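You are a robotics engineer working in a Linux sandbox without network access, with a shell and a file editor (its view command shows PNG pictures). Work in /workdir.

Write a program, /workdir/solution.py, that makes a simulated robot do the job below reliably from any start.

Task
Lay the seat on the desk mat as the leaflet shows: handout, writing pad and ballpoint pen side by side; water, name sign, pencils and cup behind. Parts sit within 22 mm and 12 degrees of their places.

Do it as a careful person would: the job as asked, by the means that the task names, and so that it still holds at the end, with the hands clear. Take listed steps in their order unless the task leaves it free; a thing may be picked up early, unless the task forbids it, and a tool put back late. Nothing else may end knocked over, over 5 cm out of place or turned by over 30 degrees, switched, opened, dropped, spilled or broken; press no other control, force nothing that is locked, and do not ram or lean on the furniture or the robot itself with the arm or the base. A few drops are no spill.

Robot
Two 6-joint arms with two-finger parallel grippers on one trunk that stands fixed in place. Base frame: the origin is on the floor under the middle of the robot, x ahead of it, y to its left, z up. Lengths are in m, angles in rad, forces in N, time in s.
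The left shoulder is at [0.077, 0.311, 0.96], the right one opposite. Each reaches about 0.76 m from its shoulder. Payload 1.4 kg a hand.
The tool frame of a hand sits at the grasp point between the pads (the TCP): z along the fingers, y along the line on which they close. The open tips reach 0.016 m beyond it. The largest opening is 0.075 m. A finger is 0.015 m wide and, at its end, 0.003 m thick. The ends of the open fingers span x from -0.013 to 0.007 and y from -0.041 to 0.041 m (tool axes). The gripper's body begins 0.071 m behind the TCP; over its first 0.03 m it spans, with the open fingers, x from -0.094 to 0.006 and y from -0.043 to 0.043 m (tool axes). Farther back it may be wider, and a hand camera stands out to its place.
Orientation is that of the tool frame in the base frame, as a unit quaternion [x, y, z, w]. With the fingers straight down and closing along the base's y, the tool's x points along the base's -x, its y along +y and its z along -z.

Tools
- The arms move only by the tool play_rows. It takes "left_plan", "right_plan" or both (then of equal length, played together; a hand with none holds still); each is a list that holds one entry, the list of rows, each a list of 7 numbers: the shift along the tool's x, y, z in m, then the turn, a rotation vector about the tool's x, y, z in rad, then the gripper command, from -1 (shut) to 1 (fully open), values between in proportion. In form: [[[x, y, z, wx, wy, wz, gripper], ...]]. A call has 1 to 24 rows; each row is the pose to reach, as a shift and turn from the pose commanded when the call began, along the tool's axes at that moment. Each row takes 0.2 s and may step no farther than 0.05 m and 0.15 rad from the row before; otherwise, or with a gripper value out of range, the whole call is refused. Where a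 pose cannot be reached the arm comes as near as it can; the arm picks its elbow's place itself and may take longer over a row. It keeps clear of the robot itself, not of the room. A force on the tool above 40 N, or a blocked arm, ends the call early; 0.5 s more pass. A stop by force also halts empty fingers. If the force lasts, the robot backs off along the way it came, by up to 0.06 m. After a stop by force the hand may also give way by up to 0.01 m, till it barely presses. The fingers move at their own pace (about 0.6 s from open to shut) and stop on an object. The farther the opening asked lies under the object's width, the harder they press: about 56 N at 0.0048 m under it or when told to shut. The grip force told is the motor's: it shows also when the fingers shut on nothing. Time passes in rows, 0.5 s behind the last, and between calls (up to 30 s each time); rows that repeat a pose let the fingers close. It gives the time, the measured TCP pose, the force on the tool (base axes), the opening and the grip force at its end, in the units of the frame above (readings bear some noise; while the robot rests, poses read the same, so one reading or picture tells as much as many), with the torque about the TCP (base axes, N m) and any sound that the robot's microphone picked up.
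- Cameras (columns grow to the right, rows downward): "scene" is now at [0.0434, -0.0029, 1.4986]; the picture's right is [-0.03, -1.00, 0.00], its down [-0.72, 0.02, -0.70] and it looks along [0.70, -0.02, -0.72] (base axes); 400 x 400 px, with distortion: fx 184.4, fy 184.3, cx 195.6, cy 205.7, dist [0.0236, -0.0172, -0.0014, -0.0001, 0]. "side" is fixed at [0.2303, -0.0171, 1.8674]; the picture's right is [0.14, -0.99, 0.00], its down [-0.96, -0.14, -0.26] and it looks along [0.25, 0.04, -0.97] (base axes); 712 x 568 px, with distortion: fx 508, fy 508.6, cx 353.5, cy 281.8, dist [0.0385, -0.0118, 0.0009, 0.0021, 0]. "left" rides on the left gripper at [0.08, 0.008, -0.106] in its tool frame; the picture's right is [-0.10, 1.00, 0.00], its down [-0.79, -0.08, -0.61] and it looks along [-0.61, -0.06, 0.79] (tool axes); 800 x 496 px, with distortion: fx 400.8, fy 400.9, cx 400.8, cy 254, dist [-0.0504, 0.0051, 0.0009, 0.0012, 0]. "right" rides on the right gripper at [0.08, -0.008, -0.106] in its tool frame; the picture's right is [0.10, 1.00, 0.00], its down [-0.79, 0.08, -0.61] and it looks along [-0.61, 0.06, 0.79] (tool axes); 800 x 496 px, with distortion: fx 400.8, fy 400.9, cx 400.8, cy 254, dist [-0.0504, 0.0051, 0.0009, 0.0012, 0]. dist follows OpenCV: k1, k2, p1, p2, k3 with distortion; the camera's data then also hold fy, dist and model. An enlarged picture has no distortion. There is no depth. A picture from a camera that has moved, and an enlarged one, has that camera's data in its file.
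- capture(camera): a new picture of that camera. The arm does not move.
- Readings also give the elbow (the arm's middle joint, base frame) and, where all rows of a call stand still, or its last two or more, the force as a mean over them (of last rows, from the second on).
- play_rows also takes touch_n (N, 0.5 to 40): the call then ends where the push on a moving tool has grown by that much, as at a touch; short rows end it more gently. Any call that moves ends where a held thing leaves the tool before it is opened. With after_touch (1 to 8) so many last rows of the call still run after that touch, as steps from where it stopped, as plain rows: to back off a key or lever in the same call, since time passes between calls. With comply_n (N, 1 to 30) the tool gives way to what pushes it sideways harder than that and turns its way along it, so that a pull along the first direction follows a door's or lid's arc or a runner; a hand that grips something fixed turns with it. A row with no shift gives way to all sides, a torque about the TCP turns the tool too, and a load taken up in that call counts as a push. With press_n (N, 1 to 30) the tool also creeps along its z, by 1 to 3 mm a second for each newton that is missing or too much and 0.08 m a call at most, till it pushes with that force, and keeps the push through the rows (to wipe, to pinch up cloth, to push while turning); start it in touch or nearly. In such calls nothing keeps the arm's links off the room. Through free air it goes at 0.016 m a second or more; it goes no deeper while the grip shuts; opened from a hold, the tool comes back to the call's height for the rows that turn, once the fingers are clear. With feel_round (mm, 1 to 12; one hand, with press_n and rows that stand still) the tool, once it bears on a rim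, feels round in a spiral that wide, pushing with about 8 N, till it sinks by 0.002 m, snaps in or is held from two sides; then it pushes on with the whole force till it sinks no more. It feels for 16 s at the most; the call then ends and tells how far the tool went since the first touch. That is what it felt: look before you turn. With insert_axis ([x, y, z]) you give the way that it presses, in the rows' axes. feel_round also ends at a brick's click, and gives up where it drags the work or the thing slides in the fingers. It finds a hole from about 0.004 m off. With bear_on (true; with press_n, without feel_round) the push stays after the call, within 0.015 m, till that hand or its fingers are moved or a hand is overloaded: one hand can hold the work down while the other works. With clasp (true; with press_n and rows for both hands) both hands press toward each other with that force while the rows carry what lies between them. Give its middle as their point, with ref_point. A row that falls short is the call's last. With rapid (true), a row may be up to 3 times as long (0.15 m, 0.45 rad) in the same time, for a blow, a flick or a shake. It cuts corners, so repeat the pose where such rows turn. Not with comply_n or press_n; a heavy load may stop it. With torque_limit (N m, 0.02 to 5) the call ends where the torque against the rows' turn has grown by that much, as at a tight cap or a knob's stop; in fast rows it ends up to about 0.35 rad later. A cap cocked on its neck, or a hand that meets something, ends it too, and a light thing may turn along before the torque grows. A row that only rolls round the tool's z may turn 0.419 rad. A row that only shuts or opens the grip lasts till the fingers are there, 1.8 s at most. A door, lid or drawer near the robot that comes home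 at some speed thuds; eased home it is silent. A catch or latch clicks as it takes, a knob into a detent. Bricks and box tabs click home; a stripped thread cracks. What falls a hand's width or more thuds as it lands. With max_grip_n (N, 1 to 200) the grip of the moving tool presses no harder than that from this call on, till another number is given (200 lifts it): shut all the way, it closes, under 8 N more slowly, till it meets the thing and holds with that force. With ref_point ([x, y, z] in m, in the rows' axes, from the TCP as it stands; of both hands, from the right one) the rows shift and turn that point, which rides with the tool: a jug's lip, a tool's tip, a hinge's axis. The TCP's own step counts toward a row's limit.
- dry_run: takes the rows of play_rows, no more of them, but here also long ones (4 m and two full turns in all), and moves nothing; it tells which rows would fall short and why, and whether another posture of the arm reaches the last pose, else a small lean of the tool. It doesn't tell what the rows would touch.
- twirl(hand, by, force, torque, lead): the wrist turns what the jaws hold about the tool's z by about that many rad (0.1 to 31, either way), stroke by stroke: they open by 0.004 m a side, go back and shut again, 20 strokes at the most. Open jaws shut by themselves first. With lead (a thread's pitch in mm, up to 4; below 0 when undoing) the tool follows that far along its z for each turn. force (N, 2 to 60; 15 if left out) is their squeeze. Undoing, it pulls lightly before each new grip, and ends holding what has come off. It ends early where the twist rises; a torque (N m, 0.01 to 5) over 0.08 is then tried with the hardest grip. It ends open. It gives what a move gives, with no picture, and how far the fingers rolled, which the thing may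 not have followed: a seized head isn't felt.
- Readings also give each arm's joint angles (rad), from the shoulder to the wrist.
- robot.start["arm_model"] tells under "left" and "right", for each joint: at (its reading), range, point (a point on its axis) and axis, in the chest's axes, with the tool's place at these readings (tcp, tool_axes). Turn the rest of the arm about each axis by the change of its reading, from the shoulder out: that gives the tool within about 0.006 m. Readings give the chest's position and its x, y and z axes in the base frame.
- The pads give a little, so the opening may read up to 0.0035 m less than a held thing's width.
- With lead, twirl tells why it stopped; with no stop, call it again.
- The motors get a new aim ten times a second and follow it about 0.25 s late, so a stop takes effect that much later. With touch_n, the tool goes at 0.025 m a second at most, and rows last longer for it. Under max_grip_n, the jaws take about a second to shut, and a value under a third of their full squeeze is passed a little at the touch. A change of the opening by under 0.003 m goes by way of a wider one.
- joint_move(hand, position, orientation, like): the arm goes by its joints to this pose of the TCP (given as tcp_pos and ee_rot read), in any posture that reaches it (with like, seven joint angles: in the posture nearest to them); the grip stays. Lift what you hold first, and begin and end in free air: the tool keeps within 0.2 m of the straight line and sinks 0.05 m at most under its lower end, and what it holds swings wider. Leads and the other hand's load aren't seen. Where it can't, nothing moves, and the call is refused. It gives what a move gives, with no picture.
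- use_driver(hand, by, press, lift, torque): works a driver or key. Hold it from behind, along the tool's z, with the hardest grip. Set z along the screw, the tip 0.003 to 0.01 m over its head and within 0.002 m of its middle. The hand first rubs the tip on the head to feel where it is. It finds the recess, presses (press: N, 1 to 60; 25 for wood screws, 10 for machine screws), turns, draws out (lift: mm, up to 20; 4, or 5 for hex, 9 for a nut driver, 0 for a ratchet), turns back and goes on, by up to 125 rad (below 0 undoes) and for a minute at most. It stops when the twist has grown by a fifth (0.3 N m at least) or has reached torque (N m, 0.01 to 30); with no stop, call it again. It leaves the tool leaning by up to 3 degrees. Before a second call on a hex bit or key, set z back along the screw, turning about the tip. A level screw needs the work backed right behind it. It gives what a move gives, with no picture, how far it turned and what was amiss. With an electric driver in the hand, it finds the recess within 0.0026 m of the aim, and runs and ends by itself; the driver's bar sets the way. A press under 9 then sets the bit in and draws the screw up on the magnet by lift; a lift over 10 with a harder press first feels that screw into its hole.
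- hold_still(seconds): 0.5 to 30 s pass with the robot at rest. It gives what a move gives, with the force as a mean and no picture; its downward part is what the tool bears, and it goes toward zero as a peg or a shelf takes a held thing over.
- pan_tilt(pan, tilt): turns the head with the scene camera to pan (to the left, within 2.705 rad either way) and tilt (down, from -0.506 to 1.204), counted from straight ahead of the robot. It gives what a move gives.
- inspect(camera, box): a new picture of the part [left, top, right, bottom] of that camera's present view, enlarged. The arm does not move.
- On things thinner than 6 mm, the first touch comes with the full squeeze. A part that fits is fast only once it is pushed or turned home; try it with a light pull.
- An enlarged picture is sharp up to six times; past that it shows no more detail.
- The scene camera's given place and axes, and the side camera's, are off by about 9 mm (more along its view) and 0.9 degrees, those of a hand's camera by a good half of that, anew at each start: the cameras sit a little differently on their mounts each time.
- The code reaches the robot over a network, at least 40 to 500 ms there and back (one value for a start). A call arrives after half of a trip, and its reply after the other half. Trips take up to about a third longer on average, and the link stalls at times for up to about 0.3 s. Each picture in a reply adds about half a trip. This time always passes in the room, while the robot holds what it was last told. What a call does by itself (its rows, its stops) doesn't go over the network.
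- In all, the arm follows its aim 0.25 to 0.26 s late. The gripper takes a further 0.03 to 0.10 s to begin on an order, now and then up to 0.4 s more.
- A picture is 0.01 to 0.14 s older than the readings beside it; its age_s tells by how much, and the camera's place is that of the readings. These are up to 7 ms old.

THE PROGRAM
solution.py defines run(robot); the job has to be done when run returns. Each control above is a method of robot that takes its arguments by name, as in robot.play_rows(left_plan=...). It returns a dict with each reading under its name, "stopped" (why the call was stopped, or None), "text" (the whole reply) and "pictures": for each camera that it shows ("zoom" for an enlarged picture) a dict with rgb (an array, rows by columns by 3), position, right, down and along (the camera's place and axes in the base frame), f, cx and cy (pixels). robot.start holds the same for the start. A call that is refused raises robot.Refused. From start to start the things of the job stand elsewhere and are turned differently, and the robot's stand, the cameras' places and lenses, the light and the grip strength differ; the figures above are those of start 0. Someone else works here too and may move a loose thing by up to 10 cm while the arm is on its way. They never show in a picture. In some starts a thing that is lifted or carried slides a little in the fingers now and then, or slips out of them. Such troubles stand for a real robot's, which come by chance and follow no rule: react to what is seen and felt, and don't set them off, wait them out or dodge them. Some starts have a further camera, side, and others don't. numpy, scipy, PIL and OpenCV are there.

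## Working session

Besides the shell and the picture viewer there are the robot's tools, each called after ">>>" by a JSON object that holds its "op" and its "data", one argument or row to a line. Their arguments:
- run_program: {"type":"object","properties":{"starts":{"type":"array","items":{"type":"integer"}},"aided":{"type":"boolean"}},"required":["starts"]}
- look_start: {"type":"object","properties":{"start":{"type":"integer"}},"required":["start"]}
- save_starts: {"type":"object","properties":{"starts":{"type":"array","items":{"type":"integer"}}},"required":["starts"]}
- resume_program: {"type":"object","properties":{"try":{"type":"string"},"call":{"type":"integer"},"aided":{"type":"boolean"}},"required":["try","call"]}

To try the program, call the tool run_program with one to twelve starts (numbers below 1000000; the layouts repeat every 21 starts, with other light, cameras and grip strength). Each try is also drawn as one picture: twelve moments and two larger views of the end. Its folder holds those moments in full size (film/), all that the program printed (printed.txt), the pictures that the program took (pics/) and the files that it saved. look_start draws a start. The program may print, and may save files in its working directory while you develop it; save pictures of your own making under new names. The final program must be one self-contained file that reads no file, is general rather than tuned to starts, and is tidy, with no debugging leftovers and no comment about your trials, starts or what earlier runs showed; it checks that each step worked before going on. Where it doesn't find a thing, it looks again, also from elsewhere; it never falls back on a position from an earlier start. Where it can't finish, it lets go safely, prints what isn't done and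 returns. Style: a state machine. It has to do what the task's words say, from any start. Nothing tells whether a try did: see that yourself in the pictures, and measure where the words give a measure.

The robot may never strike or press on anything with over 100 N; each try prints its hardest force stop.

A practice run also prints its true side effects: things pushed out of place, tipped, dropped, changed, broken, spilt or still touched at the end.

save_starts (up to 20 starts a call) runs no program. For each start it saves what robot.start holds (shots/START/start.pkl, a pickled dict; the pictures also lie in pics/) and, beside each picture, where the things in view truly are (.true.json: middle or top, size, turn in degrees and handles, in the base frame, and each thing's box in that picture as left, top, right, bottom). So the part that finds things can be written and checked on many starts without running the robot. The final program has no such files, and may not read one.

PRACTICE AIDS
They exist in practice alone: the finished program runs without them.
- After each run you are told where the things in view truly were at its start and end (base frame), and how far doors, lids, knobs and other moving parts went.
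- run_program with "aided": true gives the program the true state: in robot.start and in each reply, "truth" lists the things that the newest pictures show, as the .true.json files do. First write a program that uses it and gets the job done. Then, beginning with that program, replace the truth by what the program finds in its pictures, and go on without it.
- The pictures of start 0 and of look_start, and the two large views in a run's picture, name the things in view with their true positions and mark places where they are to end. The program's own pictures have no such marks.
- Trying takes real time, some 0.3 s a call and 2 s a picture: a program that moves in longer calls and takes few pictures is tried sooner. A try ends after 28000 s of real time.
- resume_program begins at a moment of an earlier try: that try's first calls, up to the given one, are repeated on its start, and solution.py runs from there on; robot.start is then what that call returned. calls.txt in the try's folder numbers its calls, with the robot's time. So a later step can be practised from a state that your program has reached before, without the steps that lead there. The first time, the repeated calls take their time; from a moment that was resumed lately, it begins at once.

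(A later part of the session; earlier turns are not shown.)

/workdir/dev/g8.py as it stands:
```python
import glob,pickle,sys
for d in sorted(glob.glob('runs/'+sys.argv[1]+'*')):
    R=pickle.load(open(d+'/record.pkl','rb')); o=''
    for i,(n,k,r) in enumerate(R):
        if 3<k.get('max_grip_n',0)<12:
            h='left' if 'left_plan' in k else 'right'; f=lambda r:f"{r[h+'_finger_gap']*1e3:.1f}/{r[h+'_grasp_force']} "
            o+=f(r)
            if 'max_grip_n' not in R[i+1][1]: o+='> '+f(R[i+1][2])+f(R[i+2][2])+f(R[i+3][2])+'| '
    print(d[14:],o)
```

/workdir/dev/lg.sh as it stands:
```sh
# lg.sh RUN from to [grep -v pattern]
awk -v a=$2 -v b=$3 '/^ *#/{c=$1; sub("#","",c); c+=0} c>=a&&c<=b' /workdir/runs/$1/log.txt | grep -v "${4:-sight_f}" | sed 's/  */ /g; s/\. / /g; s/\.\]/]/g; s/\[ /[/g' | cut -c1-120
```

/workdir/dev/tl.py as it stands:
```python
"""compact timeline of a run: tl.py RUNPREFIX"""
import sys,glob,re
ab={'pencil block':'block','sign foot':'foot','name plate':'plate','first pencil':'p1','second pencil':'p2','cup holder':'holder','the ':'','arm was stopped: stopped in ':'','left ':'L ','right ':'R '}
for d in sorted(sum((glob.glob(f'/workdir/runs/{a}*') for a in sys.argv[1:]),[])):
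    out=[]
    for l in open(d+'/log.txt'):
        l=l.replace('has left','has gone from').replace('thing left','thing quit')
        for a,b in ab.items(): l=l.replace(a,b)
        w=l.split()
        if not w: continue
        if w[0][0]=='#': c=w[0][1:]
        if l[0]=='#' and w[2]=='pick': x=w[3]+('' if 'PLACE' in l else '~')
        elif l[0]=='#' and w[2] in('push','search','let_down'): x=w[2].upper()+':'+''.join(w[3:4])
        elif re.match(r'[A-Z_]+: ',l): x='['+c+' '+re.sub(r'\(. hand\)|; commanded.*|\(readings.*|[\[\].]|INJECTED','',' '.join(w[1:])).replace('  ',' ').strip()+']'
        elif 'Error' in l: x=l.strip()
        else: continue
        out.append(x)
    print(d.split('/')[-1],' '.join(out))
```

>>> {"op": "run_program", "data": {
  "starts": [178,179,180,181,182,183,184,185,186,187,189,190]
}}

```text
start 178: the program ran to its end; ended at 920 s after 559 calls; force stops 0; side effects: none; picture: runs/026_start178/film.png
truly, at the start (base frame, m): handout booklet middle [0.483, -0.181, 0.832], turned 96.0 degrees; blank writing pad middle [0.482, -0.226, 0.832], turned 98.0 degrees; ballpoint pen middle [0.623, 0.439, 0.77], turned 91.0 degrees; sign foot middle [0.721, 0.152, 0.764], turned 94.0 degrees; name plate middle [0.482, -0.271, 0.798], turned -1.0 degrees; sealed water bottle middle [0.742, -0.042, 0.818], turned 55.0 degrees; pencil block middle [0.433, -0.462, 0.767], turned 66.0 degrees; pencil middle [0.389, -0.33, 0.831], turned -91.0 degrees; pencil middle [0.425, -0.33, 0.831], turned -91.0 degrees; cup holder middle [0.404, 0.273, 0.771], turned 83.0 degrees; guest cup middle [0.419, 0.393, 0.793], turned -89.0 degrees; serving board middle [0.544, 0.396, 0.758], turned -89.0 degrees; paper sorter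 middle [0.482, -0.261, 0.771], turned -91.0 degrees
truly, at the end (base frame, m): handout booklet middle [0.518, 0.188, 0.755], turned -91.0 degrees; blank writing pad middle [0.517, 0.015, 0.756], turned -91.0 degrees; ballpoint pen middle [0.517, -0.1, 0.76], turned 90.0 degrees; sign foot middle [0.685, 0.135, 0.764], turned 93.0 degrees; name plate middle [0.685, 0.132, 0.801], turned 93.0 degrees; sealed water bottle middle [0.677, 0.254, 0.82], turned 99.0 degrees; pencil block middle [0.673, 0.006, 0.77], turned 92.0 degrees; pencil middle [0.673, -0.009, 0.832], turned -117.0 degrees; pencil middle [0.672, 0.02, 0.832], turned -42.0 degrees; cup holder middle [0.669, -0.087, 0.771], turned -90.0 degrees; guest cup middle [0.67, -0.072, 0.795], turned -166.0 degrees
truly, parts that move: head chair seat turns from 0 (shut) to 90 (open) degrees: 0 at the start, 0 to 0 on the way, 0 at the end
0 setbacks; The seat is laid.

start 179: the program ran to its end; ended at 920 s after 571 calls; force stops 0; side effects: none; picture: runs/026_start179/film.png
truly, at the start (base frame, m): handout booklet middle [0.448, -0.185, 0.832], turned 96.0 degrees; blank writing pad middle [0.448, -0.23, 0.832], turned 99.0 degrees; ballpoint pen middle [0.584, 0.421, 0.77], turned 90.0 degrees; sign foot middle [0.553, 0.336, 0.766], turned -105.0 degrees; name plate middle [0.448, -0.275, 0.798], turned 0.0 degrees; sealed water bottle middle [0.541, -0.46, 0.817], turned -68.0 degrees; pencil block middle [0.632, -0.122, 0.77], turned 44.0 degrees; pencil middle [0.356, -0.335, 0.831], turned -90.0 degrees; pencil middle [0.392, -0.335, 0.831], turned -90.0 degrees; cup holder middle [0.539, 0.091, 0.771], turned 148.0 degrees; guest cup middle [0.456, 0.403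, 0.793], turned 66.0 degrees; desk mat middle [0.505, 0.075, 0.751], turned -90.0 degrees; paper sorter middle [0.448, -0.265, 0.771], turned -90.0 degrees; serving board middle [0.505, 0.38, 0.758], turned -90.0 degrees
truly, at the end (base frame, m): handout booklet middle [0.468, 0.183, 0.755], turned -91.0 degrees; blank writing pad middle [0.469, 0.014, 0.756], turned -90.0 degrees; ballpoint pen middle [0.46, -0.095, 0.76], turned 90.0 degrees; sign foot middle [0.617, 0.129, 0.764], turned 96.0 degrees; name plate middle [0.617, 0.137, 0.801], turned 96.0 degrees; sealed water bottle middle [0.619, 0.248, 0.82], turned 7.0 degrees; pencil block middle [0.619, 0.002, 0.77], turned -90.0 degrees; pencil middle [0.618, 0.016, 0.832], turned -60.0 degrees; pencil middle [0.618, -0.012, 0.832], turned -44.0 degrees; cup holder middle [0.626, -0.09, 0.771], turned -93.0 degrees; guest cup middle [0.628, -0.078, 0.795], turned 93.0 degrees
truly, parts that move: head chair seat turns from 0 (shut) to 90 (open) degrees: 0 at the start, 0 to 0 on the way, 0 at the end
0 setbacks; The seat is laid.

start 180: the program ran to its end; ended at 907 s after 552 calls; force stops 0; side effects: none; picture: runs/026_start180/film.png
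truly, at the start (base frame, m): handout booklet middle [0.398, -0.185, 0.832], turned 96.0 degrees; blank writing pad middle [0.398, -0.23, 0.832], turned 99.0 degrees; ballpoint pen middle [0.534, 0.421, 0.77], turned 90.0 degrees; sign foot middle [0.582, 0.274, 0.765], turned 103.0 degrees; name plate middle [0.398, -0.275, 0.798], turned 0.0 degrees; sealed water bottle middle [0.328, -0.43, 0.817], turned 58.0 degrees; pencil block middle [0.387, -0.15, 0.769], turned -1.0 degrees; pencil middle [0.306, -0.335, 0.831], turned -90.0 degrees; pencil middle [0.342, -0.335, 0.831], turned -90.0 degrees; cup holder middle [0.296, 0.246, 0.771], turned 161.0 degrees; guest cup middle [0.4, 0.394, 0.793], turned 139.0 degrees; paper sorter middle [0.398, -0.265, 0.771], turned -90.0 degrees; serving board middle [0.455, 0.38, 0.758], turned -90.0 degrees; desk mat middle [0.455, 0.075, 0.751], turned -90.0 degrees; chart handout middle [0.685, -0.286, 0.75], its own corners [[0.531, -0.189, 0.75], [0.542, -0.399, 0.75], [0.839, -0.383, 0.75], [0.828, -0.173, 0.75]], 100% lying open; chart handout middle [0.688, -0.293, 0.751], its own corners [[0.542, -0.184, 0.751], [0.537, -0.394, 0.751], [0.834, -0.402, 0.751], [0.839, -0.192, 0.751]], 100% lying open
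truly, at the end (base frame, m): handout booklet middle [0.419, 0.189, 0.755], turned -90.0 degrees; blank writing pad middle [0.418, 0.014, 0.756], turned -90.0 degrees; ballpoint pen middle [0.417, -0.094, 0.76], turned 90.0 degrees; sign foot middle [0.576, 0.13, 0.764], turned 90.0 degrees; name plate middle [0.575, 0.131, 0.801], turned 90.0 degrees; sealed water bottle middle [0.572, 0.25, 0.82], turned 87.0 degrees; pencil block middle [0.569, 0.0, 0.77], turned 89.0 degrees; pencil middle [0.568, -0.014, 0.832], turned -45.0 degrees; pencil middle [0.568, 0.018, 0.832], turned -29.0 degrees; cup holder middle [0.571, -0.085, 0.771], turned -90.0 degrees; guest cup middle [0.573, -0.072, 0.795], turned -174.0 degrees; serving board middle [0.455, 0.38, 0.758], turned -90.0 degrees; paper sorter middle [0.399, -0.265, 0.771], turned -90.0 degrees
truly, parts that move: head chair seat turns from 0 (shut) to 90 (open) degrees: 0 at the start, 0 to 0 on the way, 0 at the end
0 setbacks; The seat is laid.

start 181: the program ran to its end; ended at 941 s after 597 calls; force stops 0; side effects: none; picture: runs/026_start181/film.png
truly, at the start (base frame, m): handout booklet middle [0.398, -0.285, 0.832], turned 96.0 degrees; blank writing pad middle [0.398, -0.33, 0.832], turned 99.0 degrees; ballpoint pen middle [0.535, 0.348, 0.77], turned 98.0 degrees; sign foot middle [0.43, 0.071, 0.764], turned -106.0 degrees; name plate middle [0.398, -0.375, 0.798], turned 0.0 degrees; sealed water bottle middle [0.495, -0.507, 0.817], turned 180.0 degrees; pencil block middle [0.571, -0.23, 0.77], turned 48.0 degrees; pencil middle [0.306, -0.435, 0.831], turned -90.0 degrees; pencil middle [0.342, -0.435, 0.831], turned -90.0 degrees; cup holder middle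 [0.599, 0.092, 0.771], turned -65.0 degrees; guest cup middle [0.339, 0.278, 0.793], turned -82.0 degrees; serving board middle [0.463, 0.296, 0.758], turned -82.0 degrees; paper sorter middle [0.398, -0.365, 0.771], turned -90.0 degrees
truly, at the end (base frame, m): handout booklet middle [0.417, 0.088, 0.755], turned -90.0 degrees; blank writing pad middle [0.416, -0.085, 0.756], turned -90.0 degrees; ballpoint pen middle [0.416, -0.197, 0.76], turned 89.0 degrees; sign foot middle [0.57, 0.032, 0.764], turned -92.0 degrees; name plate middle [0.571, 0.032, 0.801], turned 88.0 degrees; sealed water bottle middle [0.568, 0.143, 0.82], turned -90.0 degrees; pencil block middle [0.571, -0.099, 0.77], turned 89.0 degrees; pencil middle [0.57, -0.112, 0.832], turned -106.0 degrees; pencil middle [0.571, -0.085, 0.832], turned -30.0 degrees; cup holder middle [0.575, -0.186, 0.771], turned -89.0 degrees; guest cup middle [0.574, -0.175, 0.795], turned -96.0 degrees; paper sorter middle [0.398, -0.365, 0.771], turned -90.0 degrees
truly, parts that move: head chair seat turns from 0 (shut) to 90 (open) degrees: 0 at the start, 0 to 0 on the way, 0 at the end
0 setbacks; The seat is laid.

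start 182: the program ran to its end; ended at 848 s after 565 calls; force stops 0; side effects: none; picture: runs/026_start182/film.png
truly, at the start (base frame, m): handout booklet middle [0.453, -0.241, 0.832], turned 98.0 degrees; blank writing pad middle [0.455, -0.286, 0.832], turned 101.0 degrees; ballpoint pen middle [0.584, 0.371, 0.77], turned 90.0 degrees; sign foot middle [0.636, 0.284, 0.766], turned 76.0 degrees; name plate middle [0.457, -0.331, 0.798], turned 2.0 degrees; sealed water bottle middle [0.501, -0.148, 0.82], turned -142.0 degrees; pencil block middle [0.634, -0.199, 0.769], turned -76.0 degrees; pencil middle [0.367, -0.394, 0.831], turned -88.0 degrees; pencil middle [0.403, -0.393, 0.831], turned -88.0 degrees; cup holder middle [0.427, 0.222, 0.771], turned 172.0 degrees; guest cup middle [0.414, 0.318, 0.793], turned -84.0 degrees; serving board middle [0.505, 0.33, 0.758], turned -90.0 degrees; paper sorter middle [0.456, -0.321, 0.771], turned -88.0 degrees
truly, at the end (base frame, m): handout booklet middle [0.467, 0.138, 0.755], turned -90.0 degrees; blank writing pad middle [0.467, -0.027, 0.756], turned -91.0 degrees; ballpoint pen middle [0.459, -0.144, 0.76], turned 90.0 degrees; sign foot middle [0.625, 0.082, 0.764], turned -90.0 degrees; name plate middle [0.625, 0.092, 0.801], turned 90.0 degrees; sealed water bottle middle [0.616, 0.204, 0.82], turned -112.0 degrees; pencil block middle [0.615, -0.042, 0.77], turned -90.0 degrees; pencil middle [0.615, -0.028, 0.832], turned -90.0 degrees; pencil middle [0.611, -0.055, 0.832], turned -45.0 degrees; cup holder middle [0.625, -0.137, 0.771], turned -92.0 degrees; guest cup middle [0.624, -0.126, 0.795], turned -127.0 degrees
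truly, parts that move: head chair seat turns from 0 (shut) to 90 (open) degrees: 0 at the start, 0 to 0 on the way, 0 at the end
0 setbacks; The seat is laid.

start 183: the program ran to its end; ended at 1281 s after 715 calls; force stops 0; side effects: none; picture: runs/026_start183/film.png
truly, at the start (base frame, m): handout booklet middle [0.341, -0.307, 0.832], turned 103.0 degrees; blank writing pad middle [0.345, -0.352, 0.832], turned 103.0 degrees; ballpoint pen middle [0.51, 0.346, 0.77], turned 89.0 degrees; sign foot middle [0.297, 0.129, 0.764], turned 59.0 degrees; name plate middle [0.348, -0.397, 0.798], turned 5.0 degrees; sealed water bottle middle [0.444, -0.156, 0.82], turned -161.0 degrees; pencil block middle [0.248, -0.16, 0.77], turned 9.0 degrees; pencil middle [0.262, -0.465, 0.831], turned -85.0 degrees; pencil middle [0.298, -0.462, 0.831], turned -85.0 degrees; cup holder middle [0.445, 0.236, 0.772], turned 36.0 degrees; guest cup middle [0.305, 0.308, 0.793], turned -91.0 degrees; paper sorter middle [0.347, -0.387, 0.771], turned -85.0 degrees; serving board middle [0.43, 0.306, 0.758], turned -91.0 degrees; desk mat middle [0.405, -0.025, 0.751], turned -90.0 degrees; chart handout middle [0.635, -0.386, 0.75], its own corners [[0.481, -0.289, 0.75], [0.492, -0.499, 0.75], [0.789, -0.483, 0.75], [0.778, -0.273, 0.75]], 100% lying open; chart handout middle [0.638, -0.393, 0.751], its own corners [[0.492, -0.284, 0.751], [0.487, -0.494, 0.751], [0.784, -0.502, 0.751], [0.789, -0.292, 0.751]], 100% lying open
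truly, at the end (base frame, m): handout booklet middle [0.362, 0.078, 0.755], turned 92.0 degrees; blank writing pad middle [0.361, -0.093, 0.756], turned -82.0 degrees; ballpoint pen middle [0.36, -0.183, 0.758], turned -89.0 degrees; sign foot middle [0.525, 0.029, 0.764], turned 90.0 degrees; name plate middle [0.524, 0.03, 0.801], turned 90.0 degrees; sealed water bottle middle [0.518, 0.143, 0.82], turned -99.0 degrees; pencil block middle [0.523, -0.094, 0.77], turned -90.0 degrees; pencil middle [0.522, -0.109, 0.832], turned -88.0 degrees; pencil middle [0.523, -0.08, 0.832], turned -15.0 degrees; cup holder middle [0.522, -0.188, 0.771], turned -89.0 degrees; guest cup middle [0.523, -0.174, 0.795], turned -164.0 degrees; paper sorter middle [0.347, -0.386, 0.771], turned -85.0 degrees
truly, parts that move: head chair seat turns from 0 (shut) to 90 (open) degrees: 0 at the start, 0 to 0 on the way, 0 at the end
3 setbacks; The seat is laid.

start 184: the program ran to its end; ended at 795 s after 539 calls; force stops 0; side effects: none; picture: runs/026_start184/film.png
truly, at the start (base frame, m): handout booklet middle [0.391, -0.302, 0.832], turned 96.0 degrees; blank writing pad middle [0.391, -0.347, 0.832], turned 98.0 degrees; ballpoint pen middle [0.55, 0.346, 0.77], turned 87.0 degrees; sign foot middle [0.482, 0.123, 0.764], turned 39.0 degrees; name plate middle [0.39, -0.392, 0.798], turned -1.0 degrees; sealed water bottle middle [0.579, -0.115, 0.82], turned -82.0 degrees; pencil block middle [0.399, -0.565, 0.767], turned -36.0 degrees; pencil middle [0.298, -0.451, 0.831], turned -91.0 degrees; pencil middle [0.334, -0.452, 0.831], turned -91.0 degrees; cup holder middle [0.617, 0.159, 0.772], turned -147.0 degrees; guest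 cup middle [0.354, 0.302, 0.793], turned -146.0 degrees; paper sorter middle [0.39, -0.382, 0.771], turned -91.0 degrees; serving board middle [0.469, 0.309, 0.758], turned -93.0 degrees; desk mat middle [0.455, -0.025, 0.751], turned -90.0 degrees
truly, at the end (base frame, m): handout booklet middle [0.417, 0.089, 0.755], turned -90.0 degrees; blank writing pad middle [0.416, -0.084, 0.756], turned -90.0 degrees; ballpoint pen middle [0.415, -0.201, 0.76], turned 90.0 degrees; sign foot middle [0.576, 0.031, 0.764], turned -90.0 degrees; name plate middle [0.576, 0.039, 0.801], turned 89.0 degrees; sealed water bottle middle [0.566, 0.151, 0.82], turned -51.0 degrees; pencil block middle [0.573, -0.1, 0.77], turned -90.0 degrees; pencil middle [0.572, -0.086, 0.832], turned -150.0 degrees; pencil middle [0.572, -0.113, 0.832], turned 15.0 degrees; cup holder middle [0.574, -0.187, 0.771], turned -90.0 degrees; guest cup middle [0.573, -0.173, 0.795], turned -179.0 degrees; paper sorter middle [0.39, -0.382, 0.771], turned -91.0 degrees
truly, parts that move: head chair seat turns from 0 (shut) to 90 (open) degrees: 0 at the start, 0 to 0 on the way, 0 at the end
1 setbacks; The seat is laid.

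start 185: the program ran to its end; ended at 899 s after 572 calls; force stops 0; side effects: none; picture: runs/026_start185/film.png
truly, at the start (base frame, m): handout booklet middle [0.448, -0.235, 0.832], turned 96.0 degrees; blank writing pad middle [0.448, -0.28, 0.832], turned 99.0 degrees; ballpoint pen middle [0.578, 0.376, 0.77], turned 93.0 degrees; sign foot middle [0.497, 0.168, 0.764], turned -155.0 degrees; name plate middle [0.448, -0.325, 0.798], turned 0.0 degrees; sealed water bottle middle [0.54, -0.195, 0.819], turned 109.0 degrees; pencil block middle [0.621, -0.356, 0.77], turned -63.0 degrees; pencil middle [0.356, -0.385, 0.831], turned -90.0 degrees; pencil middle [0.392, -0.385, 0.831], turned -90.0 degrees; cup holder middle [0.654, 0.174, 0.771], turned -121.0 degrees; guest cup middle [0.363, 0.335, 0.793], turned -46.0 degrees; serving board middle [0.501, 0.331, 0.758], turned -87.0 degrees; paper sorter middle [0.448, -0.315, 0.771], turned -90.0 degrees
truly, at the end (base frame, m): handout booklet middle [0.468, 0.138, 0.755], turned -90.0 degrees; blank writing pad middle [0.468, -0.034, 0.756], turned -90.0 degrees; ballpoint pen middle [0.466, -0.15, 0.76], turned 90.0 degrees; sign foot middle [0.625, 0.083, 0.764], turned 90.0 degrees; name plate middle [0.625, 0.087, 0.801], turned 90.0 degrees; sealed water bottle middle [0.617, 0.203, 0.82], turned 138.0 degrees; pencil block middle [0.617, -0.047, 0.77], turned -87.0 degrees; pencil middle [0.618, -0.061, 0.832], turned -88.0 degrees; pencil middle [0.616, -0.032, 0.832], turned 33.0 degrees; cup holder middle [0.624, -0.135, 0.771], turned -90.0 degrees; guest cup middle [0.624, -0.12, 0.795], turned -112.0 degrees
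truly, parts that move: head chair seat turns from 0 (shut) to 90 (open) degrees: 0 at the start, 0 to 0 on the way, 0 at the end
1 setbacks; The seat is laid.

start 186: the program ran to its end; ended at 953 s after 553 calls; force stops 0; side effects: none; picture: runs/026_start186/film.png
truly, at the start (base frame, m): handout booklet middle [0.461, -0.259, 0.832], turned 89.0 degrees; blank writing pad middle [0.455, -0.303, 0.832], turned 91.0 degrees; ballpoint pen middle [0.602, 0.387, 0.77], turned 90.0 degrees; sign foot middle [0.611, 0.181, 0.764], turned -159.0 degrees; name plate middle [0.449, -0.348, 0.798], turned -8.0 degrees; sealed water bottle middle [0.594, -0.093, 0.82], turned -121.0 degrees; pencil block middle [0.541, -0.164, 0.77], turned -169.0 degrees; pencil middle [0.35, -0.395, 0.831], turned -98.0 degrees; pencil middle [0.386, -0.4, 0.831], turned -98.0 degrees; cup holder middle [0.492, 0.157, 0.771], turned 78.0 degrees; guest cup middle [0.398, 0.344, 0.793], turned -90.0 degrees; serving board middle [0.523, 0.345, 0.758], turned -90.0 degrees; paper sorter middle [0.451, -0.338, 0.771], turned -98.0 degrees
truly, at the end (base frame, m): handout booklet middle [0.465, 0.139, 0.755], turned -90.0 degrees; blank writing pad middle [0.469, -0.034, 0.756], turned -90.0 degrees; ballpoint pen middle [0.46, -0.139, 0.76], turned 94.0 degrees; sign foot middle [0.617, 0.083, 0.764], turned 94.0 degrees; name plate middle [0.613, 0.092, 0.801], turned 94.0 degrees; sealed water bottle middle [0.617, 0.197, 0.82], turned -106.0 degrees; pencil block middle [0.619, -0.043, 0.77], turned 90.0 degrees; pencil middle [0.617, -0.032, 0.832], turned 1.0 degrees; pencil middle [0.616, -0.054, 0.832], turned -59.0 degrees; cup holder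 middle [0.625, -0.135, 0.771], turned -90.0 degrees; guest cup middle [0.626, -0.121, 0.795], turned -120.0 degrees
truly, parts that move: head chair seat turns from 0 (shut) to 90 (open) degrees: 0 at the start, 0 to 0 on the way, 0 at the end
0 setbacks; The seat is laid.

start 187: the program ran to its end; ended at 830 s after 539 calls; force stops 0; side effects: seat cup broken; picture: runs/026_start187/film.png
truly, at the start (base frame, m): handout booklet middle [0.398, -0.285, 0.832], turned 96.0 degrees; blank writing pad middle [0.398, -0.33, 0.832], turned 99.0 degrees; ballpoint pen middle [0.522, 0.351, 0.77], turned 98.0 degrees; sign foot middle [0.371, 0.086, 0.764], turned -19.0 degrees; name plate middle [0.398, -0.375, 0.798], turned 0.0 degrees; sealed water bottle middle [0.47, -0.517, 0.817], turned -163.0 degrees; pencil block middle [0.613, -0.214, 0.77], turned 156.0 degrees; pencil middle [0.306, -0.435, 0.831], turned -90.0 degrees; pencil middle [0.342, -0.435, 0.831], turned -90.0 degrees; cup holder middle [0.514, 0.18, 0.771], turned 97.0 degrees; guest cup middle [0.364, 0.301, 0.793], turned -17.0 degrees; paper sorter middle [0.398, -0.365, 0.771], turned -90.0 degrees; desk mat middle [0.455, -0.025, 0.751], turned -90.0 degrees; serving board middle [0.449, 0.299, 0.758], turned -82.0 degrees
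truly, at the end (base frame, m): handout booklet middle [0.417, 0.089, 0.755], turned -90.0 degrees; blank writing pad middle [0.417, -0.083, 0.756], turned -90.0 degrees; ballpoint pen middle [0.415, -0.198, 0.76], turned 90.0 degrees; sign foot middle [0.569, 0.032, 0.764], turned -92.0 degrees; name plate middle [0.57, 0.03, 0.801], turned 88.0 degrees; sealed water bottle middle [0.568, 0.145, 0.82], turned -118.0 degrees; pencil block middle [0.577, -0.097, 0.77], turned -89.0 degrees; pencil middle [0.577, -0.11, 0.832], turned -104.0 degrees; pencil middle [0.576, -0.083, 0.832], turned -119.0 degrees; cup holder middle [0.573, -0.188, 0.771], turned -89.0 degrees; guest cup middle [0.573, -0.175, 0.795], turned -32.0 degrees; paper sorter middle [0.398, -0.365, 0.771], turned -90.0 degrees
truly, parts that move: head chair seat turns from 0 (shut) to 90 (open) degrees: 0 at the start, 0 to 0 on the way, 0 at the end
0 setbacks; The seat is laid.

start 189: the program ran to its end; ended at 858 s after 585 calls; force stops 0; side effects: none; picture: runs/026_start189/film.png
truly, at the start (base frame, m): handout booklet middle [0.514, -0.186, 0.832], turned 94.0 degrees; blank writing pad middle [0.512, -0.231, 0.832], turned 97.0 degrees; ballpoint pen middle [0.642, 0.435, 0.77], turned 93.0 degrees; sign foot middle [0.564, 0.235, 0.764], turned 90.0 degrees; name plate middle [0.511, -0.276, 0.798], turned -2.0 degrees; sealed water bottle middle [0.511, -0.446, 0.817], turned 98.0 degrees; pencil block middle [0.5, -0.063, 0.77], turned -33.0 degrees; pencil middle [0.416, -0.333, 0.831], turned -92.0 degrees; pencil middle [0.452, -0.334, 0.831], turned -92.0 degrees; cup holder middle [0.477, 0.127, 0.771], turned 113.0 degrees; guest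 cup middle [0.389, 0.383, 0.792], turned -102.0 degrees; paper sorter middle [0.511, -0.266, 0.771], turned -92.0 degrees; serving board middle [0.565, 0.389, 0.758], turned -87.0 degrees
truly, at the end (base frame, m): handout booklet middle [0.518, 0.19, 0.755], turned -90.0 degrees; blank writing pad middle [0.518, 0.016, 0.756], turned -90.0 degrees; ballpoint pen middle [0.514, -0.097, 0.76], turned 90.0 degrees; sign foot middle [0.677, 0.133, 0.764], turned 90.0 degrees; name plate middle [0.68, 0.136, 0.801], turned 90.0 degrees; sealed water bottle middle [0.665, 0.252, 0.82], turned 158.0 degrees; pencil block middle [0.675, 0.01, 0.77], turned -89.0 degrees; pencil middle [0.675, -0.004, 0.832], turned -13.0 degrees; pencil middle [0.674, 0.025, 0.832], turned -42.0 degrees; cup holder middle [0.663, -0.082, 0.771], turned -89.0 degrees; guest cup middle [0.662, -0.069, 0.795], turned 174.0 degrees
truly, parts that move: head chair seat turns from 0 (shut) to 90 (open) degrees: 0 at the start, 0 to 0 on the way, 0 at the end
0 setbacks; The seat is laid.

start 190: the program ran to its end; ended at 1077 s after 693 calls; force stops 0; side effects: none; picture: runs/026_start190/film.png
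truly, at the start (base frame, m): handout booklet middle [0.386, -0.246, 0.832], turned 102.0 degrees; blank writing pad middle [0.39, -0.291, 0.832], turned 104.0 degrees; ballpoint pen middle [0.553, 0.38, 0.77], turned 92.0 degrees; sign foot middle [0.51, 0.249, 0.763], turned -177.0 degrees; name plate middle [0.395, -0.336, 0.798], turned 6.0 degrees; sealed water bottle middle [0.564, -0.115, 0.82], turned -5.0 degrees; pencil block middle [0.457, -0.119, 0.77], turned -91.0 degrees; pencil middle [0.309, -0.405, 0.831], turned -84.0 degrees; pencil middle [0.345, -0.401, 0.831], turned -84.0 degrees; cup holder middle [0.502, 0.164, 0.771], turned -86.0 degrees; guest cup middle [0.298, 0.354, 0.792], turned 169.0 degrees; paper sorter middle [0.394, -0.326, 0.771], turned -84.0 degrees; serving board middle [0.475, 0.337, 0.758], turned -88.0 degrees; desk mat middle [0.455, 0.025, 0.751], turned -90.0 degrees; chart handout middle [0.685, -0.336, 0.75], its own corners [[0.531, -0.239, 0.75], [0.542, -0.449, 0.75], [0.839, -0.433, 0.75], [0.828, -0.223, 0.75]], 100% lying open; chart handout middle [0.688, -0.343, 0.751], its own corners [[0.542, -0.234, 0.751], [0.537, -0.444, 0.751], [0.834, -0.452, 0.751], [0.839, -0.242, 0.751]], 100% lying open
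truly, at the end (base frame, m): handout booklet middle [0.418, 0.137, 0.755], turned -90.0 degrees; blank writing pad middle [0.416, -0.036, 0.756], turned -90.0 degrees; ballpoint pen middle [0.408, -0.151, 0.76], turned 90.0 degrees; sign foot middle [0.577, 0.082, 0.764], turned 90.0 degrees; name plate middle [0.574, 0.084, 0.801], turned 90.0 degrees; sealed water bottle middle [0.572, 0.199, 0.82], turned 26.0 degrees; pencil block middle [0.57, -0.047, 0.77], turned 88.0 degrees; pencil middle [0.568, -0.058, 0.832], turned -92.0 degrees; pencil middle [0.57, -0.033, 0.832], turned -152.0 degrees; cup holder middle [0.574, -0.137, 0.771], turned -91.0 degrees; guest cup middle [0.572, -0.124, 0.795], turned 139.0 degrees; paper sorter middle [0.394, -0.326, 0.771], turned -85.0 degrees
truly, parts that move: head chair seat turns from 0 (shut) to 90 (open) degrees: 0 at the start, 0 to 0 on the way, 0 at the end
1 setbacks; The seat is laid.
```

```bash
cd /workdir; python dev/g8.py 026; python dev/g8.py 023; for s in 183 184 185 190; do echo == $s; grep -v "^ " runs/026_start$s/printed.txt | head; done; python dev/tl.py 026_start183 | cut -c1-220 | head -60
```

```text
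178 62.9/2.8 59.3/3.8 59.3/3.6 > 59.3/4.0 59.6/3.9 59.6/4.0 | 
179 62.7/3.1 58.6/4.0 58.6/3.9 > 58.6/4.0 58.7/4.2 58.6/3.8 | 
180 59.5/8.8 58.6/5.1 > 58.6/4.4 58.6/4.1 58.6/4.9 | 
181 62.2/3.1 60.1/11.8 59.1/4.7 59.1/4.7 > 59.1/4.7 59.1/4.3 59.1/4.4 | 
182 63.2/4.6 59.3/3.7 59.3/3.1 > 59.3/3.5 59.3/3.4 59.3/3.5 | 
183 61.1/6.5 58.6/4.1 58.7/3.6 > 58.7/3.4 58.7/3.7 58.7/3.6 | 
184 61.3/3.3 58.2/4.0 58.2/4.0 > 58.2/4.4 58.2/4.0 58.2/4.2 | 
185 62.8/3.0 59.2/3.7 59.2/3.7 > 59.2/4.4 59.0/4.2 59.0/3.7 | 
186 60.6/3.5 58.4/2.2 58.4/2.0 > 58.4/2.5 58.4/2.7 58.4/2.2 | 
187 60.9/3.1 58.0/1.7 58.0/2.3 > 58.0/1.5 58.0/2.1 58.0/2.1 | 60.3/9.7 58.0/4.1 58.0/4.4 > 58.0/4.2 58.0/3.9 58.0/4.0 | 
189 62.0/10.3 60.4/3.3 60.4/3.1 > 60.4/3.4 60.4/3.2 60.4/3.1 | 
190 60.2/3.1 60.8/0.1 58.5/10.9 58.3/1.5 > 58.3/1.6 58.3/1.8 58.3/1.8 | 61.0/6.8 58.3/4.0 58.3/3.4 > 58.3/3.5 58.3/3.7 58.3/3.8 | 
165 62.6/3.9 61.6/1.8 62.0/2.4 > 61.4/1.8 61.4/1.7 61.4/1.9 | 
166 62.8/2.3 59.4/2.8 59.4/3.6 > 59.4/3.3 59.4/3.8 59.4/3.6 | 62.7/1.7 59.1/3.6 59.1/4.0 > 59.0/3.9 59.1/3.5 59.0/3.8 | 
168 61.8/2.2 61.8/2.3 > 61.8/2.5 61.8/2.4 61.8/2.1 | 
169 62.0/1.8 59.3/3.8 59.3/4.1 > 59.2/4.2 59.2/3.9 59.3/3.8 | 
170 62.2/2.0 58.8/4.2 58.8/4.1 > 58.8/3.3 58.8/4.2 58.8/3.3 | 
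171 59.8/12.8 61.5/0.1 > 59.0/2.8 59.0/3.1 59.0/2.9 | 60.6/3.4 60.4/2.5 > 57.5/0.1 57.5/0.0 57.5/0.1 | 60.9/2.2 61.2/2.8 > 61.2/1.9 57.7/0.1 57.7/0.0 | 62.7/9.5 58.1/12.0 58.8/3.6 > 58.8/4.1 58.8/4.2 58.8/4.1 | 
172 62.7/2.4 58.0/4.7 > 58.0/4.6 58.0/4.7 58.0/4.9 | 
173 61.9/2.0 58.6/4.1 58.6/4.0 > 58.7/3.8 58.7/3.7 58.5/3.7 | 
174 60.1/3.1 59.9/2.4 > 59.9/2.5 59.9/2.7 59.9/2.9 | 61.8/2.7 58.5/4.3 58.5/4.7 > 58.6/4.1 58.6/4.4 58.6/4.0 | 
175 62.9/3.2 58.3/4.2 58.4/4.6 > 58.4/4.3 58.4/4.5 58.4/4.3 | 
176 63.0/2.2 58.3/4.3 58.4/4.4 > 58.4/4.5 58.4/4.2 58.4/4.2 | 
177 62.6/1.8 59.1/3.3 59.1/3.1 > 59.1/3.2 59.1/3.1 59.1/3.1 | 
== 183
3 setbacks; The seat is laid.
== 184
1 setbacks; The seat is laid.
== 185
1 setbacks; The seat is laid.
== 190
1 setbacks; The seat is laid.
026_start183 SEARCH:plate foot~ bottle~ block~ handout [187 R row 8 : held thing quit tool] PUSH:handout [206 handout is no longer where it was] PUSH:handout PUSH:handout PUSH:handout PUSH:handout PUSH:handout pad [341 R
```

View /workdir/runs/026_start183/film.png

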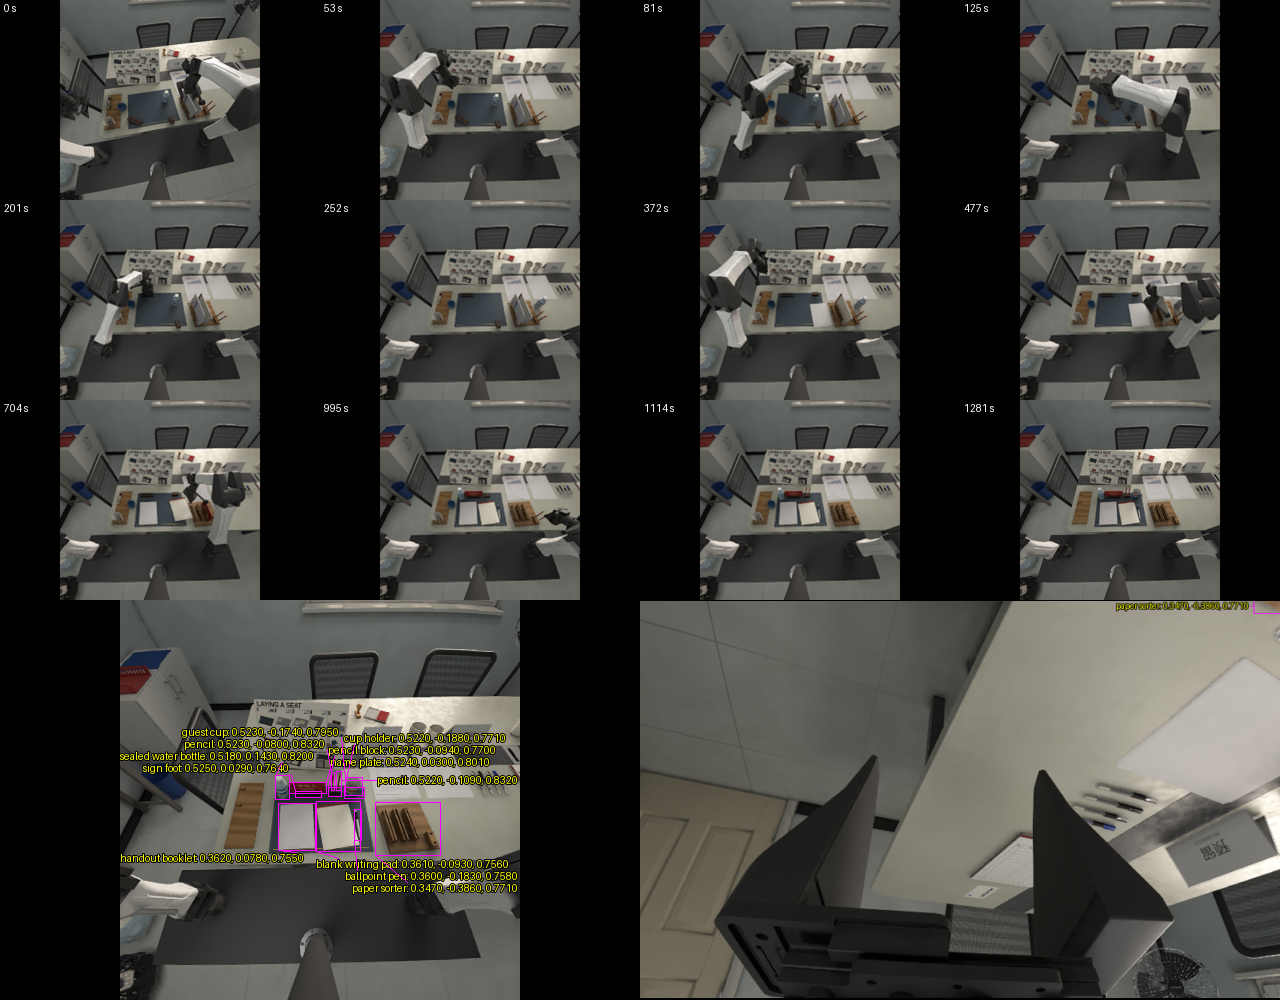

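```bash
cd /workdir && for s in 183 184 185 187 190; do python dev/tl.py 026_start$s | fold -w 220; done; sh dev/lg.sh 026_start183 178 192 | cut -c1-200; sh dev/lg.sh 026_start183 334 346 | cut -c1-200
```

```text
026_start183 SEARCH:plate foot~ bottle~ block~ handout [187 R row 8 : held thing quit tool] PUSH:handout [206 handout is no longer where it was] PUSH:handout PUSH:handout PUSH:handout PUSH:handout PUSH:handout pad [341 R
 row 14 : held thing quit tool] PUSH:pad PUSH:pad pen foot plate bottle block p1 p2 holder~ holder cup
026_start184 foot~ [102 L row 2 : held thing quit tool] foot~ handout pad pen foot plate PUSH:foot holder~ bottle block p1 p2 holder cup
026_start185 SEARCH:block foot~ handout [126 R row 8 : held thing quit tool] handout pad pen foot holder~ plate~ plate PUSH:foot bottle block p1 p2 holder cup
026_start187 foot~ holder~ handout pad cup~ pen foot plate bottle block p1 p2 holder cup
026_start190 block~ holder~ handout pad pen foot plate~ plate bottle cup~ block p1 [502 p1 does not go into block] p2 holder cup
#179 t292 choose unseen:name plate off [-1 -0 -0] False
#179 t292 pick handout right h5t0>h-0t65 PLACE [-64 -285 82]>[-40 119 34]
 #182 sight HANDOUT 96/92/44 -2 -4 0 0 0 0
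 #182 sight HANDOUT 93/92/44 -2 -3 -2 0 0 0
#187 t314 carry gap 3.6
CARRY: the right arm was stopped: stopped in row 8 (right hand): the held thing left the tool; the commanded pose is now
#188 t319 recover 
 #336 sight PAD 94/93/48 -2 4 0 0 0 0
 #336 sight PAD 95/93/49 -2 4 2 0 0 0
#341 t623 carry gap 5.7
CARRY: the right arm was stopped: stopped in row 14 (right hand): the held thing left the tool; the commanded pose is no
#342 t627 recover 
```

```bash
cd /workdir && grep -n "cup" runs/026_start187/log.txt | grep -v -i "holder" | cut -c1-160 | head -20; cat dev/g1.py; cat dev/g8.py
```

```text
40:#203 t310 pick cup left h0t20>h-30t20 ASIDE [-91. 326.   5.]>[ -0. 150.   7.]
254:#503 t761 pick cup right h45t35>h61t35 PLACE [  1. 151.   7.]>[ 118. -149.    6.]
import pickle,sys,numpy as np
np.set_printoptions(suppress=True,precision=1)
run,a,b,h=sys.argv[1],int(sys.argv[2]),int(sys.argv[3]),sys.argv[4]
L=pickle.load(open(f'runs/{run}/record.pkl','rb'))
for i in range(a,b):
    n,k,r=L[i]
    if isinstance(r,dict) and f'{h}_finger_gap' in r and (n!='play_rows' or f'{h}_plan' in k) and k.get('hand',h)==h:
        print(i,n[:4],r['time'],np.array(r[f'{h}_tcp_pos'])*1e3,'gap',round(r[f'{h}_finger_gap']*1e3,1),r[f'{h}_grasp_force'],r[f'{h}_contact_force'],(r['stopped'] or '')[-60:], r.get('sound',''))
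import glob,pickle,sys
for d in sorted(glob.glob('runs/'+sys.argv[1]+'*')):
    R=pickle.load(open(d+'/record.pkl','rb')); o=''
    for i,(n,k,r) in enumerate(R):
        if 3<k.get('max_grip_n',0)<12:
            h='left' if 'left_plan' in k else 'right'; f=lambda r:f"{r[h+'_finger_gap']*1e3:.1f}/{r[h+'_grasp_force']} "
            o+=f(r)
            if 'max_grip_n' not in R[i+1][1]: o+='> '+f(R[i+1][2])+f(R[i+2][2])+f(R[i+3][2])+'| '
    print(d[14:],o)
```

```bash
cd /workdir; python dev/g1.py 026_start187 208 222 left; python dev/g1.py 026_start187 507 532 right; grep -n "CUP" src/20_shapes.py | cut -c1-260
```

```text
208 play 326.5 [363.4 299.3 827.2] gap 60.9 3.1 [-0.4, -0.1, 0.5]  
209 play 327.9 [363.5 299.8 827.3] gap 58.0 1.7 [-0.8, -0.5, 0.0] ng left the tool; the commanded pose is now the measured one 
210 play 329.0 [363.5 299.8 827.3] gap 58.0 2.3 [-0.8, 0.0, 0.8]  
211 play 330.6 [362.8 300.3 856.3] gap 58.0 1.5 [0.2, -1.1, -2.4]  
212 play 333.4 [455.6 119.9 862.2] gap 58.0 2.1 [-4.4, 3.1, -0.4]  
213 hold 334.6 [455.5 119.8 861.8] gap 58.0 2.1 [-3.0, 0.9, 0.2]  
215 play 336.4 [454.4 120.9 841.3] gap 58.0 2.1 [3.1, -1.8, 0.4]  
216 play 338.1 [453.8 120.4 831.3] gap 58.0 1.9 [-0.7, -0.9, 0.5]  
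217 play 339.7 [454.1 120.  830.3] gap 75.0 0.1 [-0.3, -0.7, -0.3]  
218 play 341.4 [444.6 126.3 878.9] gap 75.0 0.0 [-0.7, 0.5, -1.6]  
219 play 345.7 [ 145.5  556.1 1020.3] gap 75.0 0.1 [0.6, 5.3, 2.7]  
507 play 783.0 [453.5 126.9 829.6] gap 75.0 0.0 [-5.6, -7.2, 1.1]  
508 play 784.7 [454.6 127.6 829.8] gap 60.3 9.7 [-6.5, -6.2, 0.3]  
509 play 785.8 [455.1 127.7 830.1] gap 58.0 4.1 [0.9, 1.0, 1.3]  
510 play 786.8 [455.1 127.7 830.1] gap 58.0 4.4 [1.1, 1.4, 1.2]  
511 play 788.4 [454.  126.5 855.9] gap 58.0 4.2 [-0.8, -0.7, -0.9]  
512 play 792.7 [ 573.2 -174.2  882.5] gap 58.0 3.9 [-6.8, -0.4, -0.4]  
513 play 793.9 [ 573.6 -174.5  873.9] gap 58.0 4.0 [2.1, 0.5, 1.5]  
514 hold 795.1 [ 573.6 -174.5  873.8] gap 58.0 4.4 [0.6, 0.4, 0.7]  
518 hold 802.0 [ 573.5 -174.8  873.5] gap 58.0 3.9 [-0.7, -0.7, 0.5]  
521 hold 807.0 [ 573.3 -174.8  873.4] gap 58.0 3.9 [-0.8, 0.3, 0.3]  
523 play 809.7 [ 572.3 -173.4  864. ] gap 58.0 4.2 [2.5, 0.2, 0.8]  
524 play 812.1 [ 573.7 -173.   853.3] gap 58.0 3.9 [-0.7, -0.4, 1.3]  
525 play 815.0 [ 573.9 -172.5  830.1] gap 58.0 4.3 [-2.4, -1.0, 0.4]  
526 play 816.6 [ 573.8 -172.9  829.4] gap 75.0 0.2 [0.9, -0.6, 0.3]  
527 play 818.3 [ 563.3 -189.9  873.4] gap 75.0 0.0 [-5.8, 0.7, -1.7]  
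529 play 828.2 [ 146.1 -556.2 1019.4] gap 75.0 0.1 [2.8, -3.3, 3.0]  
102:CUP = Shape([turned([(23.4, 0), (29.4, 42.5)], "white"), turned([(29.4, 42.5), (32.4, 64)], "red"),
```

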